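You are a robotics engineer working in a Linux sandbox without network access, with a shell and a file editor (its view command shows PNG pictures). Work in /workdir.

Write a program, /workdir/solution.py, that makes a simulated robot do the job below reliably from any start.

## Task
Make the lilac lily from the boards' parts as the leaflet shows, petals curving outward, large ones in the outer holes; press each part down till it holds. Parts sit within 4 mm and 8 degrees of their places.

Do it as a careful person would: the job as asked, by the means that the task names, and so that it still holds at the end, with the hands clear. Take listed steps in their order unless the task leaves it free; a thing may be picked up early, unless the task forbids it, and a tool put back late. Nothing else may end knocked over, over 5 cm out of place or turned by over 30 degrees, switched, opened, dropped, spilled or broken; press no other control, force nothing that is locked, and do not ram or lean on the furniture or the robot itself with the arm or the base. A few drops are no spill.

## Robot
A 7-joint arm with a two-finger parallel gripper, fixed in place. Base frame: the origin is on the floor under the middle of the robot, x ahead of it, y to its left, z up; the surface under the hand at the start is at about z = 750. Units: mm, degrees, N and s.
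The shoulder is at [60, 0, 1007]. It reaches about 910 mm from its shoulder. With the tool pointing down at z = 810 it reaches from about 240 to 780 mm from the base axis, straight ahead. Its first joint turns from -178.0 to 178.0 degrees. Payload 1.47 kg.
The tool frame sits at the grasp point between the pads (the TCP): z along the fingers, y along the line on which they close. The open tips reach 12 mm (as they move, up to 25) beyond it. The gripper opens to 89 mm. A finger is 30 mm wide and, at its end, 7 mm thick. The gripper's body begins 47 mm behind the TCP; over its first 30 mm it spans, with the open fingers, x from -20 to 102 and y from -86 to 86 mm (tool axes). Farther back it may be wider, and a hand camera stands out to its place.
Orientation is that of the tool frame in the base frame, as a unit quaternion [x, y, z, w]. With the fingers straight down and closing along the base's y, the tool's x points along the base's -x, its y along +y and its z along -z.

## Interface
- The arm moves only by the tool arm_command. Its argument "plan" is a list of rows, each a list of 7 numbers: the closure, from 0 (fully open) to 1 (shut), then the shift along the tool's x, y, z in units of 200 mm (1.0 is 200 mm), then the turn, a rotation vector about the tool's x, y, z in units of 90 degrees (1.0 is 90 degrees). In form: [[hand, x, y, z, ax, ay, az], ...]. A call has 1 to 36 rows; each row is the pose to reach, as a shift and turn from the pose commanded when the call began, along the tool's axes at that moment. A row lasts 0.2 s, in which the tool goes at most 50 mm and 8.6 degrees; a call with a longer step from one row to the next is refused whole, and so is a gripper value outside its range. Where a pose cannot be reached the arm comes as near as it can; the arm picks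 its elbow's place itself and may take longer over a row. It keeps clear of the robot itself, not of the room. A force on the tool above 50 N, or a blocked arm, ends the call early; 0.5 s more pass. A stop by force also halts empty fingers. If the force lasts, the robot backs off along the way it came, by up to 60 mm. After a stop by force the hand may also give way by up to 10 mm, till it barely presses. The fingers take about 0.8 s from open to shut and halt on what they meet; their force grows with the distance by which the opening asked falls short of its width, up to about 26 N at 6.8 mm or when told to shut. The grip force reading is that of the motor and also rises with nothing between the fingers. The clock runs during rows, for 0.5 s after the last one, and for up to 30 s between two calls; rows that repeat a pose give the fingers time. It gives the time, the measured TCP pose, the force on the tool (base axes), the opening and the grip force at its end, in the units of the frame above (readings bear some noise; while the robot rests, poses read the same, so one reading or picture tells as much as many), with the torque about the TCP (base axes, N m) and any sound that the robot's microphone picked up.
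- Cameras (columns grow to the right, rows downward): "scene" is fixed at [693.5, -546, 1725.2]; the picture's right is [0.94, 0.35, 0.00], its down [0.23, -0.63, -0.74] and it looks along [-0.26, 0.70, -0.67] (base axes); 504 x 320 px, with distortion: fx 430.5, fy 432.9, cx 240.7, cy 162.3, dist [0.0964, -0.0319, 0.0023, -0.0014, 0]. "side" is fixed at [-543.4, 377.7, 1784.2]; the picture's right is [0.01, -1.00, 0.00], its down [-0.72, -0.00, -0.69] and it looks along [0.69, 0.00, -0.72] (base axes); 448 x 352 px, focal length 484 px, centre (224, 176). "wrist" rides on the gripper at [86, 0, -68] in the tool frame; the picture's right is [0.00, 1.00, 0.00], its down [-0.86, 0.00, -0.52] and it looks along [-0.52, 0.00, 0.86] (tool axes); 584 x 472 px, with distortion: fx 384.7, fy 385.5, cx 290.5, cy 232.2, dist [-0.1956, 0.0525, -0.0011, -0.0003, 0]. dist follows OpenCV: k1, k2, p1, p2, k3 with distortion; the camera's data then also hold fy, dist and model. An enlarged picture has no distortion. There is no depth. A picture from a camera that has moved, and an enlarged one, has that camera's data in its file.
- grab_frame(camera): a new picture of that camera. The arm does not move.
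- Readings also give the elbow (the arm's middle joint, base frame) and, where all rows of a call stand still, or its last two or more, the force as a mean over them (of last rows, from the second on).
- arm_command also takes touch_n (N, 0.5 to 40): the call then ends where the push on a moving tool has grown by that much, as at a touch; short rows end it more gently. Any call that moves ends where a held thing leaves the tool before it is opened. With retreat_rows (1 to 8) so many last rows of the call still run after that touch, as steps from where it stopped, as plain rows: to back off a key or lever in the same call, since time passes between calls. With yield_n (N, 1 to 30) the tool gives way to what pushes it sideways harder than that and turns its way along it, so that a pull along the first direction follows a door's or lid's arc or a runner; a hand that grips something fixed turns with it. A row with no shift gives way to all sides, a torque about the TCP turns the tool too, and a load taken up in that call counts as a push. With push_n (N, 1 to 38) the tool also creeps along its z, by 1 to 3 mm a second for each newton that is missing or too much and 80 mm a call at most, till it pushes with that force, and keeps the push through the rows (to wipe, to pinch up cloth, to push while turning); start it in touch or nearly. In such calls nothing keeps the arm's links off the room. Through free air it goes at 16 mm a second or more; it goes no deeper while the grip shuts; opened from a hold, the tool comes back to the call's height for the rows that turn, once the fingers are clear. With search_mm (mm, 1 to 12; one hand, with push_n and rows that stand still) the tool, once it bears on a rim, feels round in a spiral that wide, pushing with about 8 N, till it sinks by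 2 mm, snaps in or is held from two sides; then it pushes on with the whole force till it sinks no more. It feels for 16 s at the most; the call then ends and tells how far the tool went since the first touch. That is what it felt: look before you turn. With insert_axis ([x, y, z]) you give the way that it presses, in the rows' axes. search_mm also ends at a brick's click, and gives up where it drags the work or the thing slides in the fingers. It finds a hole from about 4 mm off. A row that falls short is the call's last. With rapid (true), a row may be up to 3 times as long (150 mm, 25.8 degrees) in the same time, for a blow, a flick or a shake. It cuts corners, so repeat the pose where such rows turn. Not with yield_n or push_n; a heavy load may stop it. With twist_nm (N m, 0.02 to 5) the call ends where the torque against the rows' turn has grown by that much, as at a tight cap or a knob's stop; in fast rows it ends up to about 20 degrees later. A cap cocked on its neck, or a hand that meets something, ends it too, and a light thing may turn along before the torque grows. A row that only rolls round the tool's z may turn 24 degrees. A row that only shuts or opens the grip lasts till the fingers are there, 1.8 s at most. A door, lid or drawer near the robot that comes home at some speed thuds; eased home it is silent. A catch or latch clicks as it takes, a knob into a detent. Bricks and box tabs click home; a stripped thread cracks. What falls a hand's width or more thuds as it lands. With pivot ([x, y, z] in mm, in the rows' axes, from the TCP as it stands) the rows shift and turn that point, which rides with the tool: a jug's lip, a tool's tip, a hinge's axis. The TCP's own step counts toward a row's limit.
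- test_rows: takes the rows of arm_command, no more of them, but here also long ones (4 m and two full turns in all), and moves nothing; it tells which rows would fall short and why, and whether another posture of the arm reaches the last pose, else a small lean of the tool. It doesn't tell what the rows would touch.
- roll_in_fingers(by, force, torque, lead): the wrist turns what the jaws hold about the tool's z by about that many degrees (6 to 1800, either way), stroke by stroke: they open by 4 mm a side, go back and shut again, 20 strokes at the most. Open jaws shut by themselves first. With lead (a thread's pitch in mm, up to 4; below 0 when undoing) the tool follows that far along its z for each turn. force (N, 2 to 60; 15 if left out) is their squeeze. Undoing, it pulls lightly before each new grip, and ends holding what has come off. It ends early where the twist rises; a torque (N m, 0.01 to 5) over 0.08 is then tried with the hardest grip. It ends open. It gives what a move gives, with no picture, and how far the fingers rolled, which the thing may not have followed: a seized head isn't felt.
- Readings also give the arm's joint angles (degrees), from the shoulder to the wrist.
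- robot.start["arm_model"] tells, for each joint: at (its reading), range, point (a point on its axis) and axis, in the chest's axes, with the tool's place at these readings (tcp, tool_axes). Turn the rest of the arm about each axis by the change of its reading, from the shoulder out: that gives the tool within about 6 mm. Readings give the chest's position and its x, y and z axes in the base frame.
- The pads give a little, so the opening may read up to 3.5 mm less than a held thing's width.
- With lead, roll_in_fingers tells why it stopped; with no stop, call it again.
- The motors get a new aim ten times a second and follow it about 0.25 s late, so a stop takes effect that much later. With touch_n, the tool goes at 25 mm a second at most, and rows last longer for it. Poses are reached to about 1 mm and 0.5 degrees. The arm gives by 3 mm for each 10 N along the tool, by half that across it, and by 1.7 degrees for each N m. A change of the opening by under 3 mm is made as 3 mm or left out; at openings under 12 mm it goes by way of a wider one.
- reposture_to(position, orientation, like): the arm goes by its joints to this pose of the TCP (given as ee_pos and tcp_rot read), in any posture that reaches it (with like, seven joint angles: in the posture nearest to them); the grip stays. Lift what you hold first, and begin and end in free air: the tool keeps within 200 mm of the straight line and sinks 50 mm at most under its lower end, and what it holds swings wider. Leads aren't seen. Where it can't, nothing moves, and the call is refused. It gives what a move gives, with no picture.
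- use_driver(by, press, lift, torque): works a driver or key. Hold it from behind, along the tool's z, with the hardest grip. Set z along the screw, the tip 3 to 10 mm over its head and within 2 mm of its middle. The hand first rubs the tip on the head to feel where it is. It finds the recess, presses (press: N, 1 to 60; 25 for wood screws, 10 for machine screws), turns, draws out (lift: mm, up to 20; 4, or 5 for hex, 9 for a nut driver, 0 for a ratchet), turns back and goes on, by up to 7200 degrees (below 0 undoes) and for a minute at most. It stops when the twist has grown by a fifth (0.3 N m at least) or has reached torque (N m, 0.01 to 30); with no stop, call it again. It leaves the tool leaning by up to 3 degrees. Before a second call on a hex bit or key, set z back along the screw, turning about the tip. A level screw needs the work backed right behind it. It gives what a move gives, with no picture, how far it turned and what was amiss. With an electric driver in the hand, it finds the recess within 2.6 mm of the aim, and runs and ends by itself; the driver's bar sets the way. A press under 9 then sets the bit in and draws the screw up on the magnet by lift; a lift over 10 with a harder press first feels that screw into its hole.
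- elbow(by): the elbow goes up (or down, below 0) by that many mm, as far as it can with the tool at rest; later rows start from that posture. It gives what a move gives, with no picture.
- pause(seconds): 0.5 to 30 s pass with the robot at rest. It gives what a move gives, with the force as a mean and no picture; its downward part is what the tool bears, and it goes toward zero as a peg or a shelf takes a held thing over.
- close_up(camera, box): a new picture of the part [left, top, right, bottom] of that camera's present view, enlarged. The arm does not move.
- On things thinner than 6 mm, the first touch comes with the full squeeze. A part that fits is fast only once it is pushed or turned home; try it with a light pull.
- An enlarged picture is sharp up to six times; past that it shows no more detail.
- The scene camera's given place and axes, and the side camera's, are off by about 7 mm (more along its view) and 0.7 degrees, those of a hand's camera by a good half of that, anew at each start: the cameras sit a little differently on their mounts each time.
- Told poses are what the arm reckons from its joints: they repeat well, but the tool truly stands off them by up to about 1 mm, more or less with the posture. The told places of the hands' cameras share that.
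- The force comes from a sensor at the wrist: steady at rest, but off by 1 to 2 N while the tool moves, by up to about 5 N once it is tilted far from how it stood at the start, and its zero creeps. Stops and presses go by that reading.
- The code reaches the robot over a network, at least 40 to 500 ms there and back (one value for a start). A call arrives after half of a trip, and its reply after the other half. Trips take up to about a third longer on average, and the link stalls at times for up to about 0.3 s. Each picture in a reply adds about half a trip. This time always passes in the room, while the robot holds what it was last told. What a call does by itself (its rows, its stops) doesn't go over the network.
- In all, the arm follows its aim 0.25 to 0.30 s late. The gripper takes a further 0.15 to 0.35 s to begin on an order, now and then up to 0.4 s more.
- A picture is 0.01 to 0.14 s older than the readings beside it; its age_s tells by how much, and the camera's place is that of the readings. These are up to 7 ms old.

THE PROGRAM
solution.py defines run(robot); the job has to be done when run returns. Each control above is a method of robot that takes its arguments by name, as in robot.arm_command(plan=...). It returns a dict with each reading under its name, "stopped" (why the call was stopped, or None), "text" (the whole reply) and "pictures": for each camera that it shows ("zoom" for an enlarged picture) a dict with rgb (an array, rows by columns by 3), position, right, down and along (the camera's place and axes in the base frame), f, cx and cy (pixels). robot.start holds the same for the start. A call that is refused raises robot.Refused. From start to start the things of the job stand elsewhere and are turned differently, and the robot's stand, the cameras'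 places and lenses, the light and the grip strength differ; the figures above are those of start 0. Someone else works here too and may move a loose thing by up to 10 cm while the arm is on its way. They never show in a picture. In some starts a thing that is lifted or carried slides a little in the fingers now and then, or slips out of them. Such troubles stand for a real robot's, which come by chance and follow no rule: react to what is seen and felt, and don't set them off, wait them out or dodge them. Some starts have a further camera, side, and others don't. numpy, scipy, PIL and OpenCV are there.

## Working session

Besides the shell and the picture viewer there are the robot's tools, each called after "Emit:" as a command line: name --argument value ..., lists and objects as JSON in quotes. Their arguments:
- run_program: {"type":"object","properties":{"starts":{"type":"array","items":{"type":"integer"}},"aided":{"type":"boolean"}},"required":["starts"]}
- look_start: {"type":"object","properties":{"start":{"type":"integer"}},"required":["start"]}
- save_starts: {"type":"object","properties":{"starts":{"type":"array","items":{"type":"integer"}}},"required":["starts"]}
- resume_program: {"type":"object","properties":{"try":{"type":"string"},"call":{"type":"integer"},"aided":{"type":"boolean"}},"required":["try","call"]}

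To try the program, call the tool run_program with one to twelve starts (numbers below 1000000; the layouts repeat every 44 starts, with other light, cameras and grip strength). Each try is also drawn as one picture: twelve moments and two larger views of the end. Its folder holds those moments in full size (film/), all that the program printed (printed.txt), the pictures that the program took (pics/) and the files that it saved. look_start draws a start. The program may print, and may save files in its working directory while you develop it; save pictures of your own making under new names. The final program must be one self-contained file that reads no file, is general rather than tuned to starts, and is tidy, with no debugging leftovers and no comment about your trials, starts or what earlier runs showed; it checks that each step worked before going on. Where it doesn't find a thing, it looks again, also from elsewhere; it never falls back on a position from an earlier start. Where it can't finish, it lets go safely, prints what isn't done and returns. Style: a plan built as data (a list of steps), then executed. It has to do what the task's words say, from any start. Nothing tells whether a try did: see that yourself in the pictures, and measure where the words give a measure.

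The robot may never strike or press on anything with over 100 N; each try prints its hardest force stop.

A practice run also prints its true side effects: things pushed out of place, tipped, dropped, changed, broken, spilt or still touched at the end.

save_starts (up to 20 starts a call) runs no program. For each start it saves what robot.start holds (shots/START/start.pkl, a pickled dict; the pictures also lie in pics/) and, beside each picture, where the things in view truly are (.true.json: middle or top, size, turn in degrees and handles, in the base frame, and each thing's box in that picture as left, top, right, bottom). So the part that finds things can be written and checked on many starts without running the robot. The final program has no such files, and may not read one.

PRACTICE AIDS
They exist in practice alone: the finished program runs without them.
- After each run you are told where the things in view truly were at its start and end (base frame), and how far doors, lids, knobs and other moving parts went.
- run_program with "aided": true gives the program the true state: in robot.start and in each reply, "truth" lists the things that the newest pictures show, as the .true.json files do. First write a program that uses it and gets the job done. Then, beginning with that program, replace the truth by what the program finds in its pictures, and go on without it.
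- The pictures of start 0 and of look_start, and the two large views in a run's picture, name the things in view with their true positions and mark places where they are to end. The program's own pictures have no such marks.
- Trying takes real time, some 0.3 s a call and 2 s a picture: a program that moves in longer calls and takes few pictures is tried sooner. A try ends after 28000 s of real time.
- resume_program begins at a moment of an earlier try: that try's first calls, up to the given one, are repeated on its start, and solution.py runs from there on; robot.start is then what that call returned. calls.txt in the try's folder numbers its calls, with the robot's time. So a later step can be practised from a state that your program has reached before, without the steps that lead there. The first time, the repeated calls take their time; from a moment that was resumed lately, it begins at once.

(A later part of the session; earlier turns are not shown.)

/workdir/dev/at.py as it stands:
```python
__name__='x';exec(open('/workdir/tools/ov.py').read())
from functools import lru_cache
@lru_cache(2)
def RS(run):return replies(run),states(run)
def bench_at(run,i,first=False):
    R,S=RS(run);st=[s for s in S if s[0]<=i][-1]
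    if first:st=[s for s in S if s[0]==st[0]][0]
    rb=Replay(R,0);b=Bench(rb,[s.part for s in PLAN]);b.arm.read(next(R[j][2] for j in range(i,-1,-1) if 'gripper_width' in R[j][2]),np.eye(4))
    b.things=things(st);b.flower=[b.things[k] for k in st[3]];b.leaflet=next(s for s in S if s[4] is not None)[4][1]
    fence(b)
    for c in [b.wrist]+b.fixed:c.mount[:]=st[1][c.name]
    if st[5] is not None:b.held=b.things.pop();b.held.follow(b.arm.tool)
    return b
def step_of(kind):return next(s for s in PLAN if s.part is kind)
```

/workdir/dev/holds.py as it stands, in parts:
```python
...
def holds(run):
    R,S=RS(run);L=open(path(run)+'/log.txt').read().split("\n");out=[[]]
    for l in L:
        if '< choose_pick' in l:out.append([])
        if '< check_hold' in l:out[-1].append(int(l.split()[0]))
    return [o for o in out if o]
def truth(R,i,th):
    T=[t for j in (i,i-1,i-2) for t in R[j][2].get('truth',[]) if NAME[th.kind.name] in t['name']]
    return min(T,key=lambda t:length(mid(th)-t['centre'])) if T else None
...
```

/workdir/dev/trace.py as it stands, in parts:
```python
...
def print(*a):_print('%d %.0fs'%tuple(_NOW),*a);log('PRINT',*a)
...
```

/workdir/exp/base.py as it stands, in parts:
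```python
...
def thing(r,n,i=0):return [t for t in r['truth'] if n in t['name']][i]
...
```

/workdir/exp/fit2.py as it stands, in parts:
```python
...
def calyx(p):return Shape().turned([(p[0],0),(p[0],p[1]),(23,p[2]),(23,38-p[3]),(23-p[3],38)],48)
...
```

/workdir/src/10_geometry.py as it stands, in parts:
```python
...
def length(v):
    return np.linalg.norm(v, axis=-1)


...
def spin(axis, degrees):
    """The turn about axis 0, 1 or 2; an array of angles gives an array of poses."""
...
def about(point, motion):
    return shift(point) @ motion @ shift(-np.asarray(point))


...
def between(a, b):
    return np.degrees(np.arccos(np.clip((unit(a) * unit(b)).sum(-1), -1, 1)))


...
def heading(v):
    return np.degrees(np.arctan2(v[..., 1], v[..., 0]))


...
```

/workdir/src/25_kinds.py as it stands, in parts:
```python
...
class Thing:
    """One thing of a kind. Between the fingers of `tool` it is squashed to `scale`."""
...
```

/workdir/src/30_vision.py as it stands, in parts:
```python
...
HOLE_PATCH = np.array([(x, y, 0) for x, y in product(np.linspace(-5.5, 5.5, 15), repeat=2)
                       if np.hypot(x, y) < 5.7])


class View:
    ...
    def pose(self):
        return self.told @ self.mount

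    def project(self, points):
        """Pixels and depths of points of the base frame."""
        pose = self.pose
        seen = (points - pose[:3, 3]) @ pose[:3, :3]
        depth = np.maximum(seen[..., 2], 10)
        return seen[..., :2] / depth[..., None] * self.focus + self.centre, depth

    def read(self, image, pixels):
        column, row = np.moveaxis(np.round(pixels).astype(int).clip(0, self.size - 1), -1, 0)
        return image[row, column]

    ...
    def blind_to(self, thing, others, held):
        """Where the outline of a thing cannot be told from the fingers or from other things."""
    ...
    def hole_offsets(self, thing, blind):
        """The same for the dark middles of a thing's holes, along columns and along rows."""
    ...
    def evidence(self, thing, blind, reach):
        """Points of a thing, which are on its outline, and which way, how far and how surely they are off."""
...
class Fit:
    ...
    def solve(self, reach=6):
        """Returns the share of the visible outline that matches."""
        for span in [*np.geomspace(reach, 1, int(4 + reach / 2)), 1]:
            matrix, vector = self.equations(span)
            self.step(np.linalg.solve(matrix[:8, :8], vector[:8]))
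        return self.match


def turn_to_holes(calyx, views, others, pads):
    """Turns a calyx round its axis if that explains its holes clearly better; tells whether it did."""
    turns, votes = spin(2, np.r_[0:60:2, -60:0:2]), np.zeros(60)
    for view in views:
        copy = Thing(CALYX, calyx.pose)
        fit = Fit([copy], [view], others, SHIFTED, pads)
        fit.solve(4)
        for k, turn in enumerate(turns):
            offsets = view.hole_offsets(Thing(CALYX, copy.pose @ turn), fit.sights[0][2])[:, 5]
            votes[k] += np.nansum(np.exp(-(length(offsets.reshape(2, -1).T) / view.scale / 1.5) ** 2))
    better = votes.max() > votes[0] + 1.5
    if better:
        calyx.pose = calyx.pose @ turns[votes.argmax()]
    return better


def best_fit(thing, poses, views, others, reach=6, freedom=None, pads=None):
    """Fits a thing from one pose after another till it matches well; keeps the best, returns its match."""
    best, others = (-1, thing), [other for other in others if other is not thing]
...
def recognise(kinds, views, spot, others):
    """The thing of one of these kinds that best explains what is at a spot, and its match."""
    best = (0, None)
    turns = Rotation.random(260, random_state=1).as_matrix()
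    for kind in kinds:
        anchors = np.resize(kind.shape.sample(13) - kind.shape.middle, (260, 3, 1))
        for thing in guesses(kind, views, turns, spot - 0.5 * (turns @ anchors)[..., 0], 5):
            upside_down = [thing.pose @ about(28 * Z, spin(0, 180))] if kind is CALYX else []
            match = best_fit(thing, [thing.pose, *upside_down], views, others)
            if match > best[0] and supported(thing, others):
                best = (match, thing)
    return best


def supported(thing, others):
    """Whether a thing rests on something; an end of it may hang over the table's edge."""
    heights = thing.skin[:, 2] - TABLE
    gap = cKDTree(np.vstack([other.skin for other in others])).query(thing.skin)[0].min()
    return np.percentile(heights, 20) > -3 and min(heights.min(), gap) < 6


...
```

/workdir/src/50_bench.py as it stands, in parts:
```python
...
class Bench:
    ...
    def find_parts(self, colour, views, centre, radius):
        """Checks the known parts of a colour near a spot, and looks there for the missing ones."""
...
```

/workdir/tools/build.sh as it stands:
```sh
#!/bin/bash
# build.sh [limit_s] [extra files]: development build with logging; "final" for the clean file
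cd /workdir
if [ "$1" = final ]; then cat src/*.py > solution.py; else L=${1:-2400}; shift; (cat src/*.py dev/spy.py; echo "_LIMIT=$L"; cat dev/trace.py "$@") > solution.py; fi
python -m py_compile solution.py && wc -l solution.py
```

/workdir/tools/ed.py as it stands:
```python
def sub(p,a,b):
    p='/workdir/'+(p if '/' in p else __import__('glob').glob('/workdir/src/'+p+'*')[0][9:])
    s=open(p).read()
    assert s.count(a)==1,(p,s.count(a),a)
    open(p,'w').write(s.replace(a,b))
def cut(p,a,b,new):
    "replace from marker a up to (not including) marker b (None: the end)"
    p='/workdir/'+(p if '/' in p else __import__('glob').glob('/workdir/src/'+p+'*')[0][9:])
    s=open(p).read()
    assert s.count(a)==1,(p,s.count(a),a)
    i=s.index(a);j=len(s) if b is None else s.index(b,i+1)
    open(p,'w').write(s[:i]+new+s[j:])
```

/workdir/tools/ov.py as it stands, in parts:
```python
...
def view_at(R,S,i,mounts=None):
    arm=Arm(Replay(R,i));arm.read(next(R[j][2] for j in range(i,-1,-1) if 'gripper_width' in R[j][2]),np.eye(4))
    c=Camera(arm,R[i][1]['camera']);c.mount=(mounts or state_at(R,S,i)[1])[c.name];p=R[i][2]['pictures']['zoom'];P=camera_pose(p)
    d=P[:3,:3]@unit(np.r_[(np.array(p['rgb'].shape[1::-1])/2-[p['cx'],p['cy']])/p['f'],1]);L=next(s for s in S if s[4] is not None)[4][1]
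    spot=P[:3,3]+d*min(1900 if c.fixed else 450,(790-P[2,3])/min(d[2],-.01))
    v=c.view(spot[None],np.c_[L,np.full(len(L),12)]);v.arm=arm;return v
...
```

```bash
cd /workdir && cat src/50_bench.py src/60_grips.py src/90_plan.py; cat dev/green.py
```

```text
# ---------------------------------------------------------------- what is on the table

def board_pattern(x, y):
    return 2 * ((abs(x) < 120) & (abs(y) < 75)) - 1 * ((abs(x) < 140) & (abs(y) < 95))


def holder_pattern(x, y):
    return 2 * (np.hypot(x, y) < 55) - 1 * (np.hypot(x, y) < 75)


def leaflet_pattern(x, y):
    return (y < 90) * (2 * ((abs(x) < 140 + 0.15 * y) & (y > 0)) - 1 * ((abs(x) < 175) & (y > -30)))


def within(centre, radius):
    return lambda points: length((points - centre)[..., :2]) < radius


def surroundings(point, radius):
    """Points that mark out a flat space around a point."""
    return np.vstack([point + spin(2, range(0, 360, 30))[:, :3, :3] @ [radius, 0, z] for z in (-20, 60)])


def viewpoints(point, distance, tool, views):
    """Tool poses that look at a point; those that are handy and unlike earlier views cost least."""
    bearing, elevation, roll = np.array(list(product(
        range(0, 360, 30), (82, 70, 58, 46, 34), range(0, 360, 30)))).T
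    cameras = (shift(point) @ spin(2, bearing) @ spin(1, 270 - elevation) @ spin(2, roll)
               @ shift(-distance * Z))
    tools = cameras @ inverse(CAMERA)
    cost = between(tools[:, :3, 2], -Z) + 0.15 * turn_between(tools, tool)
    for view in views:
        cost += 4 * np.maximum(0, 48 - between(cameras[:, :3, 2], point - view.pose[:3, 3]))
    return zip(cost, tools)


def cheapest(options, judge, patience):
    """Judges (cost, ...) options, cheap ones first, until so many have passed; returns the best."""
    passed = []
    for option in sorted(options, key=lambda option: option[0]):
        if len(passed) == patience or any(best.cost < option[0] + 3 for best in passed):
            break
        passed += filter(None, [judge(*option)])
    return min(passed, key=lambda best: best.cost, default=None)


Stance = namedtuple("Stance", "cost posture")

# In the frame of the row of boards (x to the right, y to the back): the room that is left to the craft
# supplies and the desk lamp around the work place, and the spots inside it where a part may be laid.
KEEP_OUT = np.vstack([Shape().box((-700, 215, 0), (800, 500, 45), 20).skin,
                      Shape().box((520, -130, 0), (800, 215, 45), 20).skin,
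                      Shape().turned([(160, 290), (160, 480)], 48).skin[::7] + [-550, 270, 0]])
RESTING_SPOTS = np.array([(x, y, 0) for x, y in product(range(-480, 331, 30), range(-30, 141, 17))
                          if x > -290 or y < 60])
BLOOM = Shape().turned([(70, 90), (85, 270)], 32).skin[::3]     # the finished flower over its holder
NARROW = 25     # the opening of empty fingers where there is little room


class Bench:
    """Keeps track of the things on the table, and takes the hand safely among them."""

    def __init__(self, robot, kinds):
        self.arm = Arm(robot)
        self.kinds = kinds
        self.wrist = Camera(self.arm, "wrist")
        self.fixed = [Camera(self.arm, name) for name in robot.start["pictures"] if name != "wrist"]
        self.things, self.flower = [], []
        self.held = self.lost_at = self.row = None
        self.leaflet = self.keep_out = np.zeros((0, 3))
        tops = [camera.lens["position"] for camera in self.fixed]
        self.masts = np.vstack([np.linspace([*top[:2], TABLE], top, 60) for top in tops])

    def the(self, kind):
        return next(thing for thing in self.flower + self.things if thing.kind is kind)

    def loose_parts(self):
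        return [thing for thing in self.things
                if thing.kind.freedom is LOOSE and thing not in self.flower]

    def space(self, without=(), in_bloom=False):
        return Space(np.vstack([self.masts, self.leaflet, self.keep_out]
                               + [apply(thing.pose, BLOOM) for thing in self.flower[:in_bloom]]
                               + [thing.skin for thing in self.things if thing not in without]))

    def brink(self, points):
        """How far into the strip along the table's near edge a part may land that falls from the points."""
        local = apply(inverse(self.row), points)
        return (0.3 * local[..., 2] - local[..., 1] - 40).clip(0)

    def hazard(self, start, end, middle):
        """The same on average for a held part's middle, on the way between two postures."""
        tools = forward(np.linspace(start, end, 9))[0]
        return self.brink(tools[..., :3, :3] @ middle + tools[..., :3, 3]).mean(0)

    def travel(self, q):
        """Goes to a posture; tells whether there was a way."""
        arm = self.arm
        load = apply(inverse(self.held.tool), self.held.skin[::5]) if self.held else None
        space = self.space()
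        if not self.held and arm.asked > NARROW + 10 and (
                space.hand_room(forward(q)[0], arm.opening) < 15
                or not space.route(arm.joints, q, arm.opening)):
            arm.fingers(NARROW)

        def room(tool):
            posture = track(arm.joints, tool)
            return -np.inf if posture is None else next(space.rooms([posture], arm.opening, load))

        for _ in range(3):
            way = space.route(arm.joints, q, arm.opening, load, self.hazard)
            if way or room(arm.tool) > 15:
                break
            arm.move(max((shift(40 * unit(step)) @ arm.aim for step in (
                -arm.aim[:3, 2], Z, Z + X, Z - X, Z + Y, Z - Y)), key=room), 5, touch_n=5)
        if way and not all(arm.swing(posture) for posture in way):
            raise Setback("the arm was stopped on its way")
        return bool(way)

    def reaches(self, q):
        """Tries to go to a posture; tells whether the arm is there."""
        try:
            return q is not None and self.travel(q)
        except Setback:
            return False

    def open_wide(self):
        """Takes empty fingers out of the camera's view as far as there is room."""
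        arm, space = self.arm, self.space()
        for opening in (OPEN, 65, 45):
            if not self.held and arm.asked < opening - 5 and space.hand_room(arm.tool, opening) > 6:
                arm.fingers(opening)

    def views(self, points, cameras=None):
        """Views of the points as the arm stands, by all cameras unless some are named."""
        screens = np.c_[self.leaflet, np.full(len(self.leaflet), 12)]
        views = [camera.view(points, screens) for camera in cameras or [self.wrist, *self.fixed]]
        if self.held:
            self.held.follow(self.arm.tool)
            for view in views:
                view.hidden |= cv2.dilate(view.silhouette(self.held), None,
                                          iterations=int(2 * view.scale) + 1)
        return views

    def look_at(self, point, distance, views=()):
        """The given views and, if the arm can take it, one more from another side."""
        arm, space = self.arm, self.space()

        def judge(cost, tool):
            if tool[2, 3] > TABLE + 150 and space.hand_room(tool, OPEN, closing=True) > 15:
                q = space.posture(tool, arm.joints)
                if q is not None and awkwardness(q) < 30:
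                    return Stance(cost + 0.2 * abs(q - arm.joints).max(), q)

        stance = cheapest(viewpoints(point, distance, arm.tool, views), judge, 12)
        if stance and self.reaches(stance.posture):
            self.open_wide()
            return [*views, *self.views(surroundings(point, distance), [self.wrist])]
        return list(views)

    def overview(self, bearings):
        views = []
        for bearing in sorted(bearings, reverse=bool(heading(self.arm.tool[:3, 3]) > 15)):
            camera = spin(2, bearing) @ shift([450, 0, TABLE + 480]) @ spin(1, 170) @ spin(2, -90)
            if self.reaches(self.space().posture(camera @ inverse(CAMERA), self.arm.joints)):
                views += self.views(surroundings(apply(camera, 480 * Z), 600), [self.wrist])
        return views

    def take_stock(self):
        """Finds the boards, the holder and the leaflet, then the parts around the boards."""
        for bearings in ((-22, 12, 46), (-45, -15, 15, 45, 75), (-60, -30, 0, 30, 60, 90)):
            views = self.overview(bearings)
            if self.find_furniture(views):
                break
        else:
            raise Setback("the boards, the holder and the leaflet were not all found")
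        boards = sorted(self.things[:2], key=lambda b: length(b.middle - self.arm.tool[:3, 3]))
        surveys = []
        for board, other in (boards, boards[::-1]):
            surveys.append(self.survey(board.middle, 400))
            views += surveys[-1] + self.views(np.vstack([other.skin, self.the(HOLDER).skin]), self.fixed)
        for board, survey in zip(boards, surveys):
            self.find_again(board, survey[:-len(self.fixed)])
        calibrate([self.wrist], self.things, [v for v in views if v.mount is self.wrist.mount], 10)
        for camera in self.fixed:
            aim_roughly(camera.mount, boards, views)
        calibrate([self.wrist, *self.fixed], self.things, views, 10)
        for board, survey in zip(boards, surveys):
            for colour in (lilac,) if board.kind is PETAL_BOARD else (green, white):
                self.find_parts(colour, survey, board.middle, 270)
        calibrate([self.wrist, *self.fixed], self.things, views, 3)

    def find_furniture(self, views):
        """The petal board is to the left, the stem board to the right, the leaflet behind them."""
        in_reach, yaws = within(0, 850), range(0, 180, 4)
        score, first = find_patch(views, wood, 8, board_pattern, yaws, in_reach)
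        if score < 0.3:
            return False
        score, second = find_patch(views, wood, 8, board_pattern, yaws, lambda points: (
            within(first[:3, 3], 650)(points) & ~within(first[:3, 3], 280)(points)
            & in_reach(points) & ~within(0, 300)(points)))
        if score < 0.3:
            return False
        right, left = sorted([first, second], key=lambda pose: heading(pose[:3, 3]))
        row = shift((left + right)[:3, 3] / 2) @ spin(2, heading((right - left)[:3, 3]))
        score, holder = find_patch(views, pale, 16, holder_pattern, [0], within(row[:3, 3], 230))
        other_score, leaflet = find_patch(
            views, pale, 0, leaflet_pattern, heading(row[:3, 0]) + np.arange(-24, 25, 3),
            within(apply(row, 200 * Y), 220))
        if min(score, other_score) < 0.4:
            return False
        left, right = (pose @ spin(2, 180 * (pose[:3, 0] @ row[:3, 0] < 0)) for pose in (left, right))
        self.flower = [Thing(HOLDER, holder)]
        self.things = [Thing(PETAL_BOARD, left), Thing(STEM_BOARD, right), *self.flower]
        self.leaflet = apply(leaflet @ spin(0, -30), Shape().box((-152, -5, 0), (152, 10, 420), 12).skin)
        self.row, self.keep_out = row, apply(row, KEEP_OUT)
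        return True

    def survey(self, point, distance):
        """Three views from the wrist, then one from each fixed camera."""
        views = []
        for _ in range(3):
            views = self.look_at(point, distance, views)
        return views + self.views(surroundings(point, 0.6 * distance), self.fixed)

    def group(self, thing):
        """A thing and all that is fast to it."""
        fast = [other for other in self.flower if other.kind is not LEAVES]
        return fast if thing in fast else [thing]

    def confirm(self, base, views):
        """Refines the place of a board or of the flower; searches for it unless it is clearly there."""
        if Fit(self.group(base), views, self.things, SETTLED).solve(4) < 0.55:
            self.glance_at(base)

    def find_again(self, base, views):
        """Searches for a board, or for the flower, around where it was."""
        moved = self.flower if base in self.flower else [base]
        base, before = moved[0], Fit(moved, views, self.things, SETTLED)
        before.equations(1)
        if before.match > 0.6:
            return
        height, pattern = (16, holder_pattern) if base.kind is HOLDER else (8, board_pattern)
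        yaws = heading(base.pose[:3, 0]) + np.arange(-44, 45, 4)
        score, found = find_patch(views, base.kind.colour, height, pattern, yaws,
                                  within(base.middle, 130))
        turns = range(-60, 61, 20) if len(moved) > 2 else [0]
        changes = [np.eye(4)] + [(shift((found - base.pose)[:3, 3]) @ about(base.middle, spin(2, yaw))
                                  if base.kind is HOLDER else found @ inverse(base.pose))
                                 for yaw in turns if score > 0.3]
        trials = [[Thing(thing.kind, change @ thing.pose) for thing in moved] for change in changes]
        others = [thing for thing in self.things if thing not in moved]
        best = max((Fit(trial, views, others + trial) for trial in trials), key=lambda fit: fit.solve(10))
        if best.match > base.kind.likely and best.matched > 1.2 * before.matched + 20:
            for thing, copy in zip(moved, best.things):
                thing.pose = copy.pose

    def glance_at(self, base, cameras=None):
        """Looks, as the arm stands, whether a board or the flower has been moved."""
        group = self.group(base)
        points = np.vstack([surroundings(group[0].middle, 160), *(thing.skin for thing in group)])
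        self.find_again(base, self.views(points, cameras))

    def forget(self, part):
        self.things.remove(part)
        self.flower = [thing for thing in self.flower if thing is not part]
        self.lost_at = part.middle

    def find_parts(self, colour, views, centre, radius):
        """Checks the known parts of a colour near a spot, and looks there for the missing ones."""
        for part in self.loose_parts():
            if part.kind.colour is colour and within(centre, radius)(part.middle):
                shown = coloured_share(views, colour, part.skin)[1] > 1
                if shown.mean() > 0.7 and Fit([part], views, self.things).solve() < part.kind.likely:
                    self.forget(part)
        stand = self.the(STEM_BOARD)
        for kind, hole in zip((STEM, STAMENS), stand.kind.shape.holes):
            part = Thing(kind, stand.pose @ shift([*hole[:2], 8]))
            if kind in self.missing(colour) and Fit([part], views, self.things).solve() > kind.likely:
                self.things.append(part)
        if self.missing(colour):
            self.things += discover(self.missing(colour), views, centre, radius, self.things)

    def missing(self, colour):
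        kinds = [kind for kind in self.kinds if kind.colour is colour]
        for thing in self.things:
            if thing.kind in kinds:
                kinds.remove(thing.kind)
        return kinds

    def look_again(self, colour, spot, distance=260):
        views = self.survey(spot, distance)
        if len(views) > 1:
            for base in self.things[:3]:
                if within(spot, 130)(base.skin).mean() > 0.3:
                    self.find_again(base, views)
            self.find_parts(colour, views, spot, 0.6 * distance)

    def locate(self, kind):
        """The loose parts of a kind. If none is known, searches ever farther afield."""
        home, other = self.the(PETAL_BOARD), self.the(STEM_BOARD)
        if kind.colour is not lilac:
            home, other = other, home
        spots = [] if self.lost_at is None else [self.lost_at]
        spots += [home.middle, self.the(HOLDER).middle,
                  *apply(home.pose, list(product((-150, 150), (110, -110), [0]))), other.middle]
        for spot in spots:
            if not any(part.kind is kind for part in self.loose_parts()):
                self.look_again(kind.colour, np.r_[spot[:2], TABLE + 20], 330)
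        return [part for part in self.loose_parts() if part.kind is kind]


# ---------------------------------------------------------------- ways to hold the parts

# hold: the tool's pose in the part's frame. lead: the same from its foot, once it is squeezed.
# shut: the opening that is asked for. rolls: the fingers turn the part square to them as they close.
# serves: the most that it is good for.
Grip = namedtuple("Grip", "hold lead width shut rolls serves cost")
MOVE, STAND, HOME = range(3)
BLADES = {LARGE: LARGE_BLADE, SMALL: SMALL_BLADE}
FLATTEST = 0.48


def between_pads(points, tool, opening):
    """Those points, in the tool frame, that the pads would close on."""
    local = apply(inverse(tool), points)
    behind_tips = tip_depth(opening) - local[:, 2]
    return local[(abs(local[:, 0]) < 15) & (behind_tips > 0) & (behind_tips < 38)]


def grips_at(kind, site, leans, depths, shut=0.0, rolls=False, serves=HOME, cost=0):
    """Grips that close along a site's y, lean from its -z and reach beyond it by the depths."""
    grips = []
    for lean, depth, flip in product(leans, depths, (0, 180)):
        tool = site @ spin(1, 180 + lean) @ spin(2, flip) @ shift((depth - tip_depth(16)) * Z)
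        across = between_pads(kind.shape.skin, tool @ shift(rolls * (19 - depth) * Z), 16)[:, 1]
        width = np.ptp(across)
        hold = tool @ shift([0, across.min() + width / 2, tip_depth(16) - tip_depth(width)])
        lead = inverse(Thing(kind, np.eye(4), hold, FLATTEST).foot) @ hold
        grips.append(Grip(hold, lead, width, shut * width, rolls, serves,
                          cost + 1.5 * (max(depths) - depth)))
    return grips


def face_site(blade, station):
    spine, normal = blade_spine(blade)
    return shift(spine[station]) @ aligning(-Y, normal[station])


def edge_site(blade, station):
    return shift(apply(face_site(blade, station), -4 * Y)) @ spin(2, 90)


def both_ways(*angles):
    return sorted({sign * angle for angle in angles for sign in (1, -1)})


def round_grips(kind, height, leans, depths, **how):
    return [grip for yaw in range(0, 180, 15) for grip in grips_at(
        kind, shift(height * Z) @ spin(2, yaw), both_ways(*leans), depths, **how)]


def petal_grips(kind, edges, reach):
    """A petal is pressed home by its edges; the pads have to reach so far over its widest place."""
    blade, grips = BLADES[kind], []
    for station in (3, 4, 5, 6, 7, 9):
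        depths = [depth for depth in range(-6, 9, 2) if depth + blade.widths[station] > 7]
        grips += grips_at(kind, face_site(blade, station), both_ways(55, 65, 75, 90, 115), depths,
                          rolls=True, serves=STAND if station < 9 else MOVE, cost=4 * abs(station - 5))
    for station in edges:
        for grip in grips_at(kind, edge_site(blade, station), range(-150, 151, 15), (2, 5, 8, 11, 14)):
            x, _, z = apply(inverse(grip.hold), edge_site(blade, 7)[:3, 3])
            cover = min(tip_depth(grip.width) - z, 19 - abs(x))
            grips.append(grip._replace(serves=HOME if cover > reach else STAND,
                                       cost=2.5 * max(0, 12 - cover)))
    return grips


def leaf_grips():
    """The leaf pair is held lightly, as its bore closes in a firm grip."""
    grips = grips_at(LEAVES, shift(10 * Z), both_ways(0, 15, 30, 45, 150, 180), (-4, -1, 2, 5), shut=0.87)
    grips = [grip for grip in grips if grip.width < 15]
    for yaw in (90, -90):
        grips += grips_at(LEAVES, spin(2, yaw) @ face_site(LEAF_BLADE, 5), both_ways(70, 90),
                          (0, 3, 6, 9), shut=0.55, rolls=True, cost=20)
    return grips


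def rough_grips(part):
    """Firm grips on any stretch of a part as it lies, to take it to where it can be gripped well."""
    shape, level, grips = part.kind.shape, frame(part.pose[:3, :3].T), []
    for point, yaw, tilt in product(shape.sample(14), range(0, 180, 30), (0, 30, -30)):
        site = shift(point) @ level @ spin(2, yaw) @ spin(0, tilt)
        for grip in grips_at(part.kind, site, both_ways(0, 25, 50), (5, 9), serves=MOVE):
            _, y, z = between_pads(shape.skin, grip.hold, grip.width).T
            contact = max(z[side * y > (side * y).max() - 1.5].min() for side in (1, -1))
            bite = tip_depth(grip.width) - contact
            if grip.width < 50 and bite > 1:
                grips.append(grip._replace(cost=20 + grip.width + 6 * max(0, 7 - bite)))
    return grips


GRIP_MAKERS = {
    STEM: lambda: (round_grips(STEM, 122, (0, 15, 30), [12])
                   + round_grips(STEM, 67, (45, 55, 65), range(-4, 9, 2), cost=15)),
    LEAVES: leaf_grips,
    CALYX: lambda: round_grips(CALYX, 28, (0, 15, 30, 45, 60, 90, 135, 180), (5, 9)),
    LARGE: lambda: petal_grips(LARGE, (4, 6, 7, 8, 9), 9),
    SMALL: lambda: petal_grips(SMALL, (5, 7, 8, 9), -2),
    STAMENS: lambda: round_grips(STAMENS, 92, (0, 15, 30, 45, 55), range(-3, 13, 3))}


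@lru_cache
def grips_of(kind):
    return GRIP_MAKERS[kind]()


# ---------------------------------------------------------------- the plan

# A part goes on a base, in one of the places (spot on the base, turn from the thing it is facing),
# goes on or in by depth, and is pressed with so many newtons till it snaps; with 0, it slides home.
Step = namedtuple("Step", "part base facing places depth press")


def any_turn(height, every=15):
    return [(height * Z, yaw) for yaw in range(0, 360, every)]


def curving_outward(radius, first):
    return [(spot, heading(spot) - 90) for spot in ring(radius, first, 20.5)]


PLAN = [Step(STEM, HOLDER, HOLDER, any_turn(20), 30, 22),
        Step(LEAVES, STEM, STEM, any_turn(75), 65, 0),
        Step(CALYX, STEM, LEAVES, any_turn(126, 60), 14, 26),
        *[Step(LARGE, CALYX, CALYX, curving_outward(16.5, 90), 17.5, 16)] * 3,
        *[Step(SMALL, CALYX, CALYX, curving_outward(10.5, 30), 17.5, 16)] * 3,
        Step(STAMENS, CALYX, CALYX, any_turn(20.5), 17.5, 16)]


def outstanding(bench):
    """The steps whose parts are not in the flower."""
    built = [thing.kind for thing in bench.flower]
    return [step for k, step in enumerate(PLAN) if PLAN[:k + 1].count(step) > built.count(step.part)]


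def run(robot):
    bench = Bench(robot, [step.part for step in PLAN])
    florist, step = Florist(bench), PLAN[0]
    try:
        bench.take_stock()
        florist.make_room(step)
        for _ in range(3):
            for step in outstanding(bench):
                florist.carry_out(step)
            florist.review()
            if not outstanding(bench):
                break
    except (Setback, Stuck) as trouble:
        print(trouble)
    florist.withdraw(step)
    if outstanding(bench):
        print("Not done:", ", ".join(step.part.name for step in outstanding(bench)))
    else:
        print("The lily is complete.")
exec(open('/workdir/dev/holds.py').read())
for d in sorted(glob.glob('/workdir/runs/03[012]_start*'))[int(sys.argv[1][1])::2]:
    run=d.split('/')[-1];R,S=RS(run);n=S[0][0];b=bench_at(run,n);M={c.name:c.mount for c in [b.wrist,*b.fixed]}
    C=[j for j in range(n+1) if R[j][0]=='close_up'];sb=b.the(STEM_BOARD)
    V=min(([view_at(R,S,j,M) for j in c] for c in (C[-14:-9],C[-7:-2])),key=lambda V:sum(length(v.pose[:3,3]+400*v.pose[:3,2]-sb.middle) for v in V[:3]))
    b.things=[t for t in b.things if t.kind.colour not in (green,white)];t0=time.process_time();b.find_parts(green,V,sb.middle,270);o=''
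    for th in b.things:
        if th.kind.colour is green:
            t=next(filter(None,(truth(R,j,th) for j in range(n,2,-1))));o+=' | %s %.1f tilt %.0f/%d'%(th.kind.name,length(mid(th)-t['centre']),between(th.pose[:3,2],Z),t['tilt'])+(' yaw %.0f'%((heading(th.pose[:3,0])-t['yaw']+60)%120-60) if th.kind is CALYX else '')
    print(run[2:],'cpu %.0f'%(time.process_time()-t0),o)
```

```bash
cd /workdir && cat > dev/cal14.py <<'E'
exec(open('/workdir/dev/holds.py').read())
run='032_start14';R,S=RS(run);n=S[0][0];b=bench_at(run,n);M={c.name:c.mount for c in [b.wrist,*b.fixed]}
C=[j for j in range(n+1) if R[j][0]=='close_up'];sb=b.the(STEM_BOARD)
V=min(([view_at(R,S,j,M) for j in c] for c in (C[-14:-9],C[-7:-2])),key=lambda V:sum(length(v.pose[:3,3]+400*v.pose[:3,2]-sb.middle) for v in V[:3]))
cal=b.the(CALYX);t=next(filter(None,(truth(R,j,cal) for j in range(n,2,-1))));print(t)
b.things=[t for t in b.things if t.kind.colour not in (green,white)]
_bf=best_fit
def best_fit(thing,poses,views,others,*a,**k):
    if thing.kind is CALYX:
        for p in poses:
            c=Thing(CALYX,p);m=_bf(c,[p],views,others,*a,**k)
            print('  from tilt %.0f z %.0f -> match %.2f tilt %.0f origin %s sup %s'%(between(p[:3,2],Z),p[2,3],m,between(c.pose[:3,2],Z),c.pose[:3,3].round(),supported(c,others)))
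    m=_bf(thing,poses,views,others,*a,**k)
    if thing.kind is CALYX: print('=> %.2f'%m)
    return m
b.find_parts(green,V,sb.middle,270)
c=b.the(CALYX);print(c.pose.round(2))
d=Thing(CALYX,c.pose@about(28*Z,spin(0,180)));print(best_fit(d,[d.pose],V,[t for t in b.things if t is not c]))
ims=[]
for v in V:
    px=v.project(c.middle)[0].astype(int);r=int(50*v.scale)
    im=v.rgb.astype(np.uint8).copy()
    im=cv2.copyMakeBorder(im,r,r,r,r,0)[px[1]:px[1]+2*r,px[0]:px[0]+2*r]
    ims.append(cv2.resize(im,(300,300)))
cv2.imwrite('view/m.png',np.hstack(ims)[...,::-1])
E
OMP_NUM_THREADS=1 python dev/cal14.py
```

```text
{'name': 'green lily calyx', 'centre': [684.0, 205.0, 777.0], 'size': [46.0, 46.0, 38.0], 'yaw': 64.0, 'tilt': 0, 'foot_top_z': [758.0, 796.0]}
  from tilt 4 z 757 -> match 0.66 tilt 2 origin [686. 207. 757.] sup True
  from tilt 176 z 813 -> match 0.78 tilt 179 origin [684. 206. 813.] sup True
=> 0.78
  from tilt 129 z 800 -> match 0.50 tilt 129 origin [670. 222. 802.] sup True
  from tilt 51 z 765 -> match 0.41 tilt 50 origin [700. 191. 767.] sup True
=> 0.50
  from tilt 40 z 764 -> match 0.41 tilt 42 origin [701. 212. 764.] sup True
  from tilt 140 z 806 -> match 0.56 tilt 135 origin [666. 200. 804.] sup True
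=> 0.56
  from tilt 166 z 812 -> match 0.76 tilt 177 origin [683. 206. 813.] sup True
  from tilt 14 z 758 -> match 0.65 tilt 3 origin [686. 207. 757.] sup True
=> 0.76
  from tilt 133 z 802 -> match 0.50 tilt 138 origin [682. 224. 804.] sup True
  from tilt 47 z 764 -> match 0.43 tilt 49 origin [687. 186. 766.] sup True
=> 0.50
[[ -0.8   0.6   0.  684.5]
 [  0.6   0.8   0.  206.3]
 [ -0.    0.   -1.  812.8]
 [  0.    0.    0.    1. ]]
  from tilt 1 z 757 -> match 0.65 tilt 2 origin [686. 207. 757.] sup True
=> 0.65
0.6458333333333334
```

View /workdir/view/m.png

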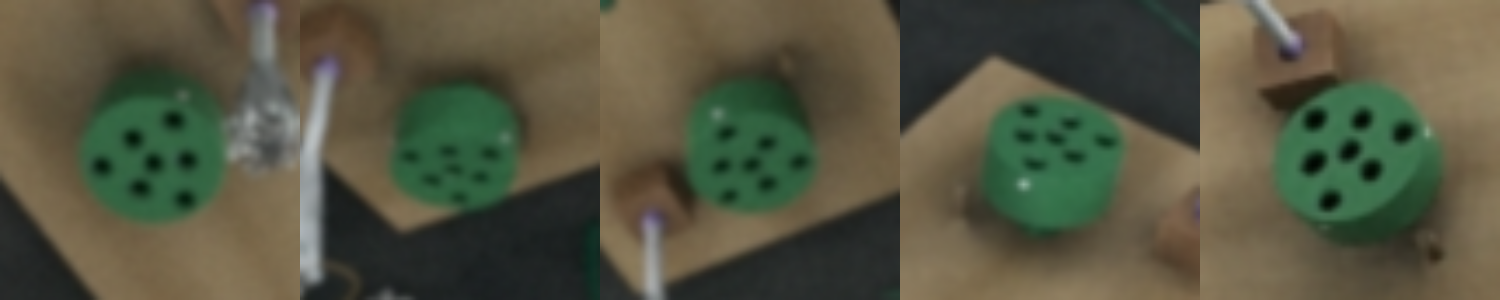

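```bash
cd /workdir && cat >> dev/cal14.py <<'E'
print('yaw',heading(d.pose[:3,0]))
oth=[t for t in b.things if t is not c]
for th in (d,c):
  for v in V:
    bl=v.blind_to(th,oth,False);p,o,w,off,no=v.evidence(th,bl,1)
    ok=abs(np.nan_to_num(off,nan=99))<no
    print('outline %d/%d holes %d/%d'%(ok[o].sum(),o.sum(),ok[~o].sum(),(~o).sum()),'scale %.1f'%v.scale,'noise %.2f'%no.mean(),np.round(off[~o][::2],1))
E
OMP_NUM_THREADS=1 python dev/cal14.py | tail -12
```

```text
0.6458333333333334
yaw -175.6751147097603
outline 56/64 holes 28/28 scale 0.9 noise 1.28 [0.3 0.6 0.5 0.6 0.4 0.3 0.4 0.6 0.5 1.1 1.  0.7 0.7 0.9]
outline 41/56 holes 0/28 scale 0.9 noise 1.40 [nan nan nan nan nan nan nan nan nan nan nan nan nan nan]
outline 51/58 holes 0/28 scale 0.9 noise 1.38 [nan nan nan nan nan nan nan nan nan nan nan nan nan nan]
outline 39/52 holes 2/28 scale 0.7 noise 1.47 [ nan  nan  nan  nan  nan  0.2  nan  nan  nan  nan  nan  nan -1.6  nan]
outline 36/52 holes 28/28 scale 0.7 noise 1.47 [-1.2 -0.4 -0.6 -0.8 -1.  -0.6 -0.6  0.4  1.   0.2  0.4  1.   0.6  0.6]
outline 57/65 holes 0/0 scale 0.9 noise 1.29 []
outline 44/58 holes 0/0 scale 0.9 noise 1.39 []
outline 49/56 holes 0/0 scale 0.9 noise 1.38 []
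outline 38/53 holes 0/0 scale 0.7 noise 1.47 []
outline 37/51 holes 0/0 scale 0.7 noise 1.48 []
```

```bash
cd /workdir && PYTHONPATH=tools python - <<'E'
from ed import *
sub('30','''                       if np.hypot(x, y) < 5.7])
''','''                       if np.hypot(x, y) < 5.7])
UPSIDE_DOWN = about(28 * Z, spin(0, 180))   # so turned, the calyx has nearly the same outline from above
''')
cut('30','def turn_to_holes','def best_fit','''def turn_to_holes(calyx, views, others, pads):
    """Turns a calyx round, or over, if that explains its holes clearly better; tells whether it did."""
    turns = spin(2, np.r_[0:60:2, -60:0:2])
    turns, votes = np.vstack([turns, UPSIDE_DOWN @ turns]), np.repeat([0.0, -3.0], len(turns))
    for view in views:
        copy = Thing(CALYX, calyx.pose)
        fit = Fit([copy], [view], others, SHIFTED, pads)
        fit.solve(4)
        for k, turn in enumerate(turns):
            offsets = view.hole_offsets(Thing(CALYX, copy.pose @ turn), fit.sights[0][2])[:, 5]
            votes[k] += np.nansum(np.exp(-(length(offsets.reshape(2, -1).T) / view.scale / 1.5) ** 2))
    better = votes.max() > votes[0] + 1.5
    if better:
        calyx.pose = calyx.pose @ turns[votes.argmax()]
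    return better


''')
sub('30','''            upside_down = [thing.pose @ about(28 * Z, spin(0, 180))] if kind is CALYX else []
            match = best_fit(thing, [thing.pose, *upside_down], views, others)
''','''            poses = [thing.pose] + [thing.pose @ UPSIDE_DOWN] * (kind is CALYX)
            match = best_fit(thing, poses, views, others)
''')
E
head -12 dev/holds.py; tools/build.sh; (OMP_NUM_THREADS=1 python dev/green.py x0 > /tmp/g0 2>&1 & OMP_NUM_THREADS=1 python dev/green.py x1 > /tmp/g1 2>&1; wait); cat /tmp/g0 /tmp/g1
```

```text
# collects in-hand checks: [(run,[(call,state index,...)])] grouped by grip
exec(open('/workdir/dev/at.py').read())
NAME={'stem':'taped lily','leaf pair':'leaf pair','calyx':'calyx','large petal':'large lily','small petal':'small lily','stamen bunch':'lily stamen'}
def mid(th):c=th.kind.shape.corners;return apply(th.pose,(c.min(0)+c.max(0))/2)
def holds(run):
    R,S=RS(run);L=open(path(run)+'/log.txt').read().split("\n");out=[[]]
    for l in L:
        if '< choose_pick' in l:out.append([])
        if '< check_hold' in l:out[-1].append(int(l.split()[0]))
    return [o for o in out if o]
def truth(R,i,th):
    T=[t for j in (i,i-1,i-2) for t in R[j][2].get('truth',[]) if NAME[th.kind.name] in t['name']]
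2139 solution.py
0_start16 cpu 3  | stem 0.7 tilt 2/2 | calyx 0.4 tilt 0/0 yaw 0 | leaf pair 0.8 tilt 0/0
0_start4 cpu 3  | stem 0.5 tilt 2/2 | calyx 0.7 tilt 1/0 yaw -1 | leaf pair 1.7 tilt 1/0
1_start1 cpu 3  | stem 1.5 tilt 2/2 | calyx 0.7 tilt 2/0 yaw 1 | leaf pair 0.5 tilt 0/0
1_start12 cpu 3  | stem 0.9 tilt 2/2 | calyx 0.1 tilt 1/0 yaw -0 | leaf pair 0.6 tilt 0/0
1_start3 cpu 3  | stem 1.0 tilt 2/2 | calyx 0.4 tilt 1/0 yaw -0 | leaf pair 0.6 tilt 0/0
1_start52 cpu 3  | stem 2.6 tilt 1/2 | calyx 1.3 tilt 1/0 yaw -0 | leaf pair 1.5 tilt 1/0
2_start13 cpu 3  | stem 0.6 tilt 1/2 | calyx 0.5 tilt 88/90 yaw -1 | leaf pair 1.0 tilt 1/0
2_start15 cpu 3  | stem 0.9 tilt 2/2 | calyx 1.4 tilt 1/0 yaw 0 | leaf pair 1.2 tilt 0/0
2_start19 cpu 3  | stem 0.8 tilt 2/2 | calyx 0.6 tilt 0/0 yaw -0 | leaf pair 0.5 tilt 0/0
2_start21 cpu 5  | stem 1.7 tilt 1/2 | leaf pair 0.5 tilt 1/0 | calyx 0.6 tilt 3/0 yaw 0
2_start23 cpu 3  | stem 1.2 tilt 2/2 | calyx 1.0 tilt 2/0 yaw 0 | leaf pair 1.0 tilt 76/77
2_start26 cpu 3  | stem 1.4 tilt 2/2 | calyx 1.7 tilt 1/0 yaw -1 | leaf pair 1.2 tilt 1/0
0_start29 cpu 3  | stem 1.3 tilt 2/2 | calyx 1.1 tilt 1/0 yaw -0 | leaf pair 0.5 tilt 0/0
0_start8 cpu 3  | stem 1.4 tilt 2/2 | calyx 0.1 tilt 1/0 yaw -0 | leaf pair 1.1 tilt 1/0
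1_start11 cpu 3  | stem 1.1 tilt 2/2 | calyx 1.0 tilt 1/0 yaw 0 | leaf pair 1.1 tilt 1/0
1_start2 cpu 3  | stem 1.4 tilt 2/2 | calyx 0.4 tilt 1/0 yaw -0 | leaf pair 0.4 tilt 0/0
1_start5 cpu 3  | stem 1.0 tilt 2/2 | calyx 1.0 tilt 2/0 yaw 0 | leaf pair 1.6 tilt 0/0
1_start9 cpu 3  | stem 0.5 tilt 2/2 | calyx 0.9 tilt 2/0 yaw 0 | leaf pair 1.3 tilt 1/0
2_start14 cpu 16  | stem 1.7 tilt 2/2 | leaf pair 1.6 tilt 2/0
2_start18 cpu 3  | stem 1.4 tilt 2/2 | calyx 1.4 tilt 2/0 yaw -0 | leaf pair 1.2 tilt 2/2
2_start20 cpu 3  | stem 1.1 tilt 2/2 | calyx 1.2 tilt 1/0 yaw 0 | leaf pair 0.4 tilt 0/0
2_start22 cpu 3  | stem 0.4 tilt 2/2 | calyx 0.6 tilt 2/0 yaw -0 | leaf pair 0.9 tilt 1/0
2_start25 cpu 3  | stem 1.6 tilt 2/2 | calyx 1.0 tilt 1/0 yaw -0 | leaf pair 0.4 tilt 1/0
2_start27 cpu 3  | stem 1.5 tilt 2/2 | calyx 1.0 tilt 1/0 yaw 0 | leaf pair 0.5 tilt 1/0
```

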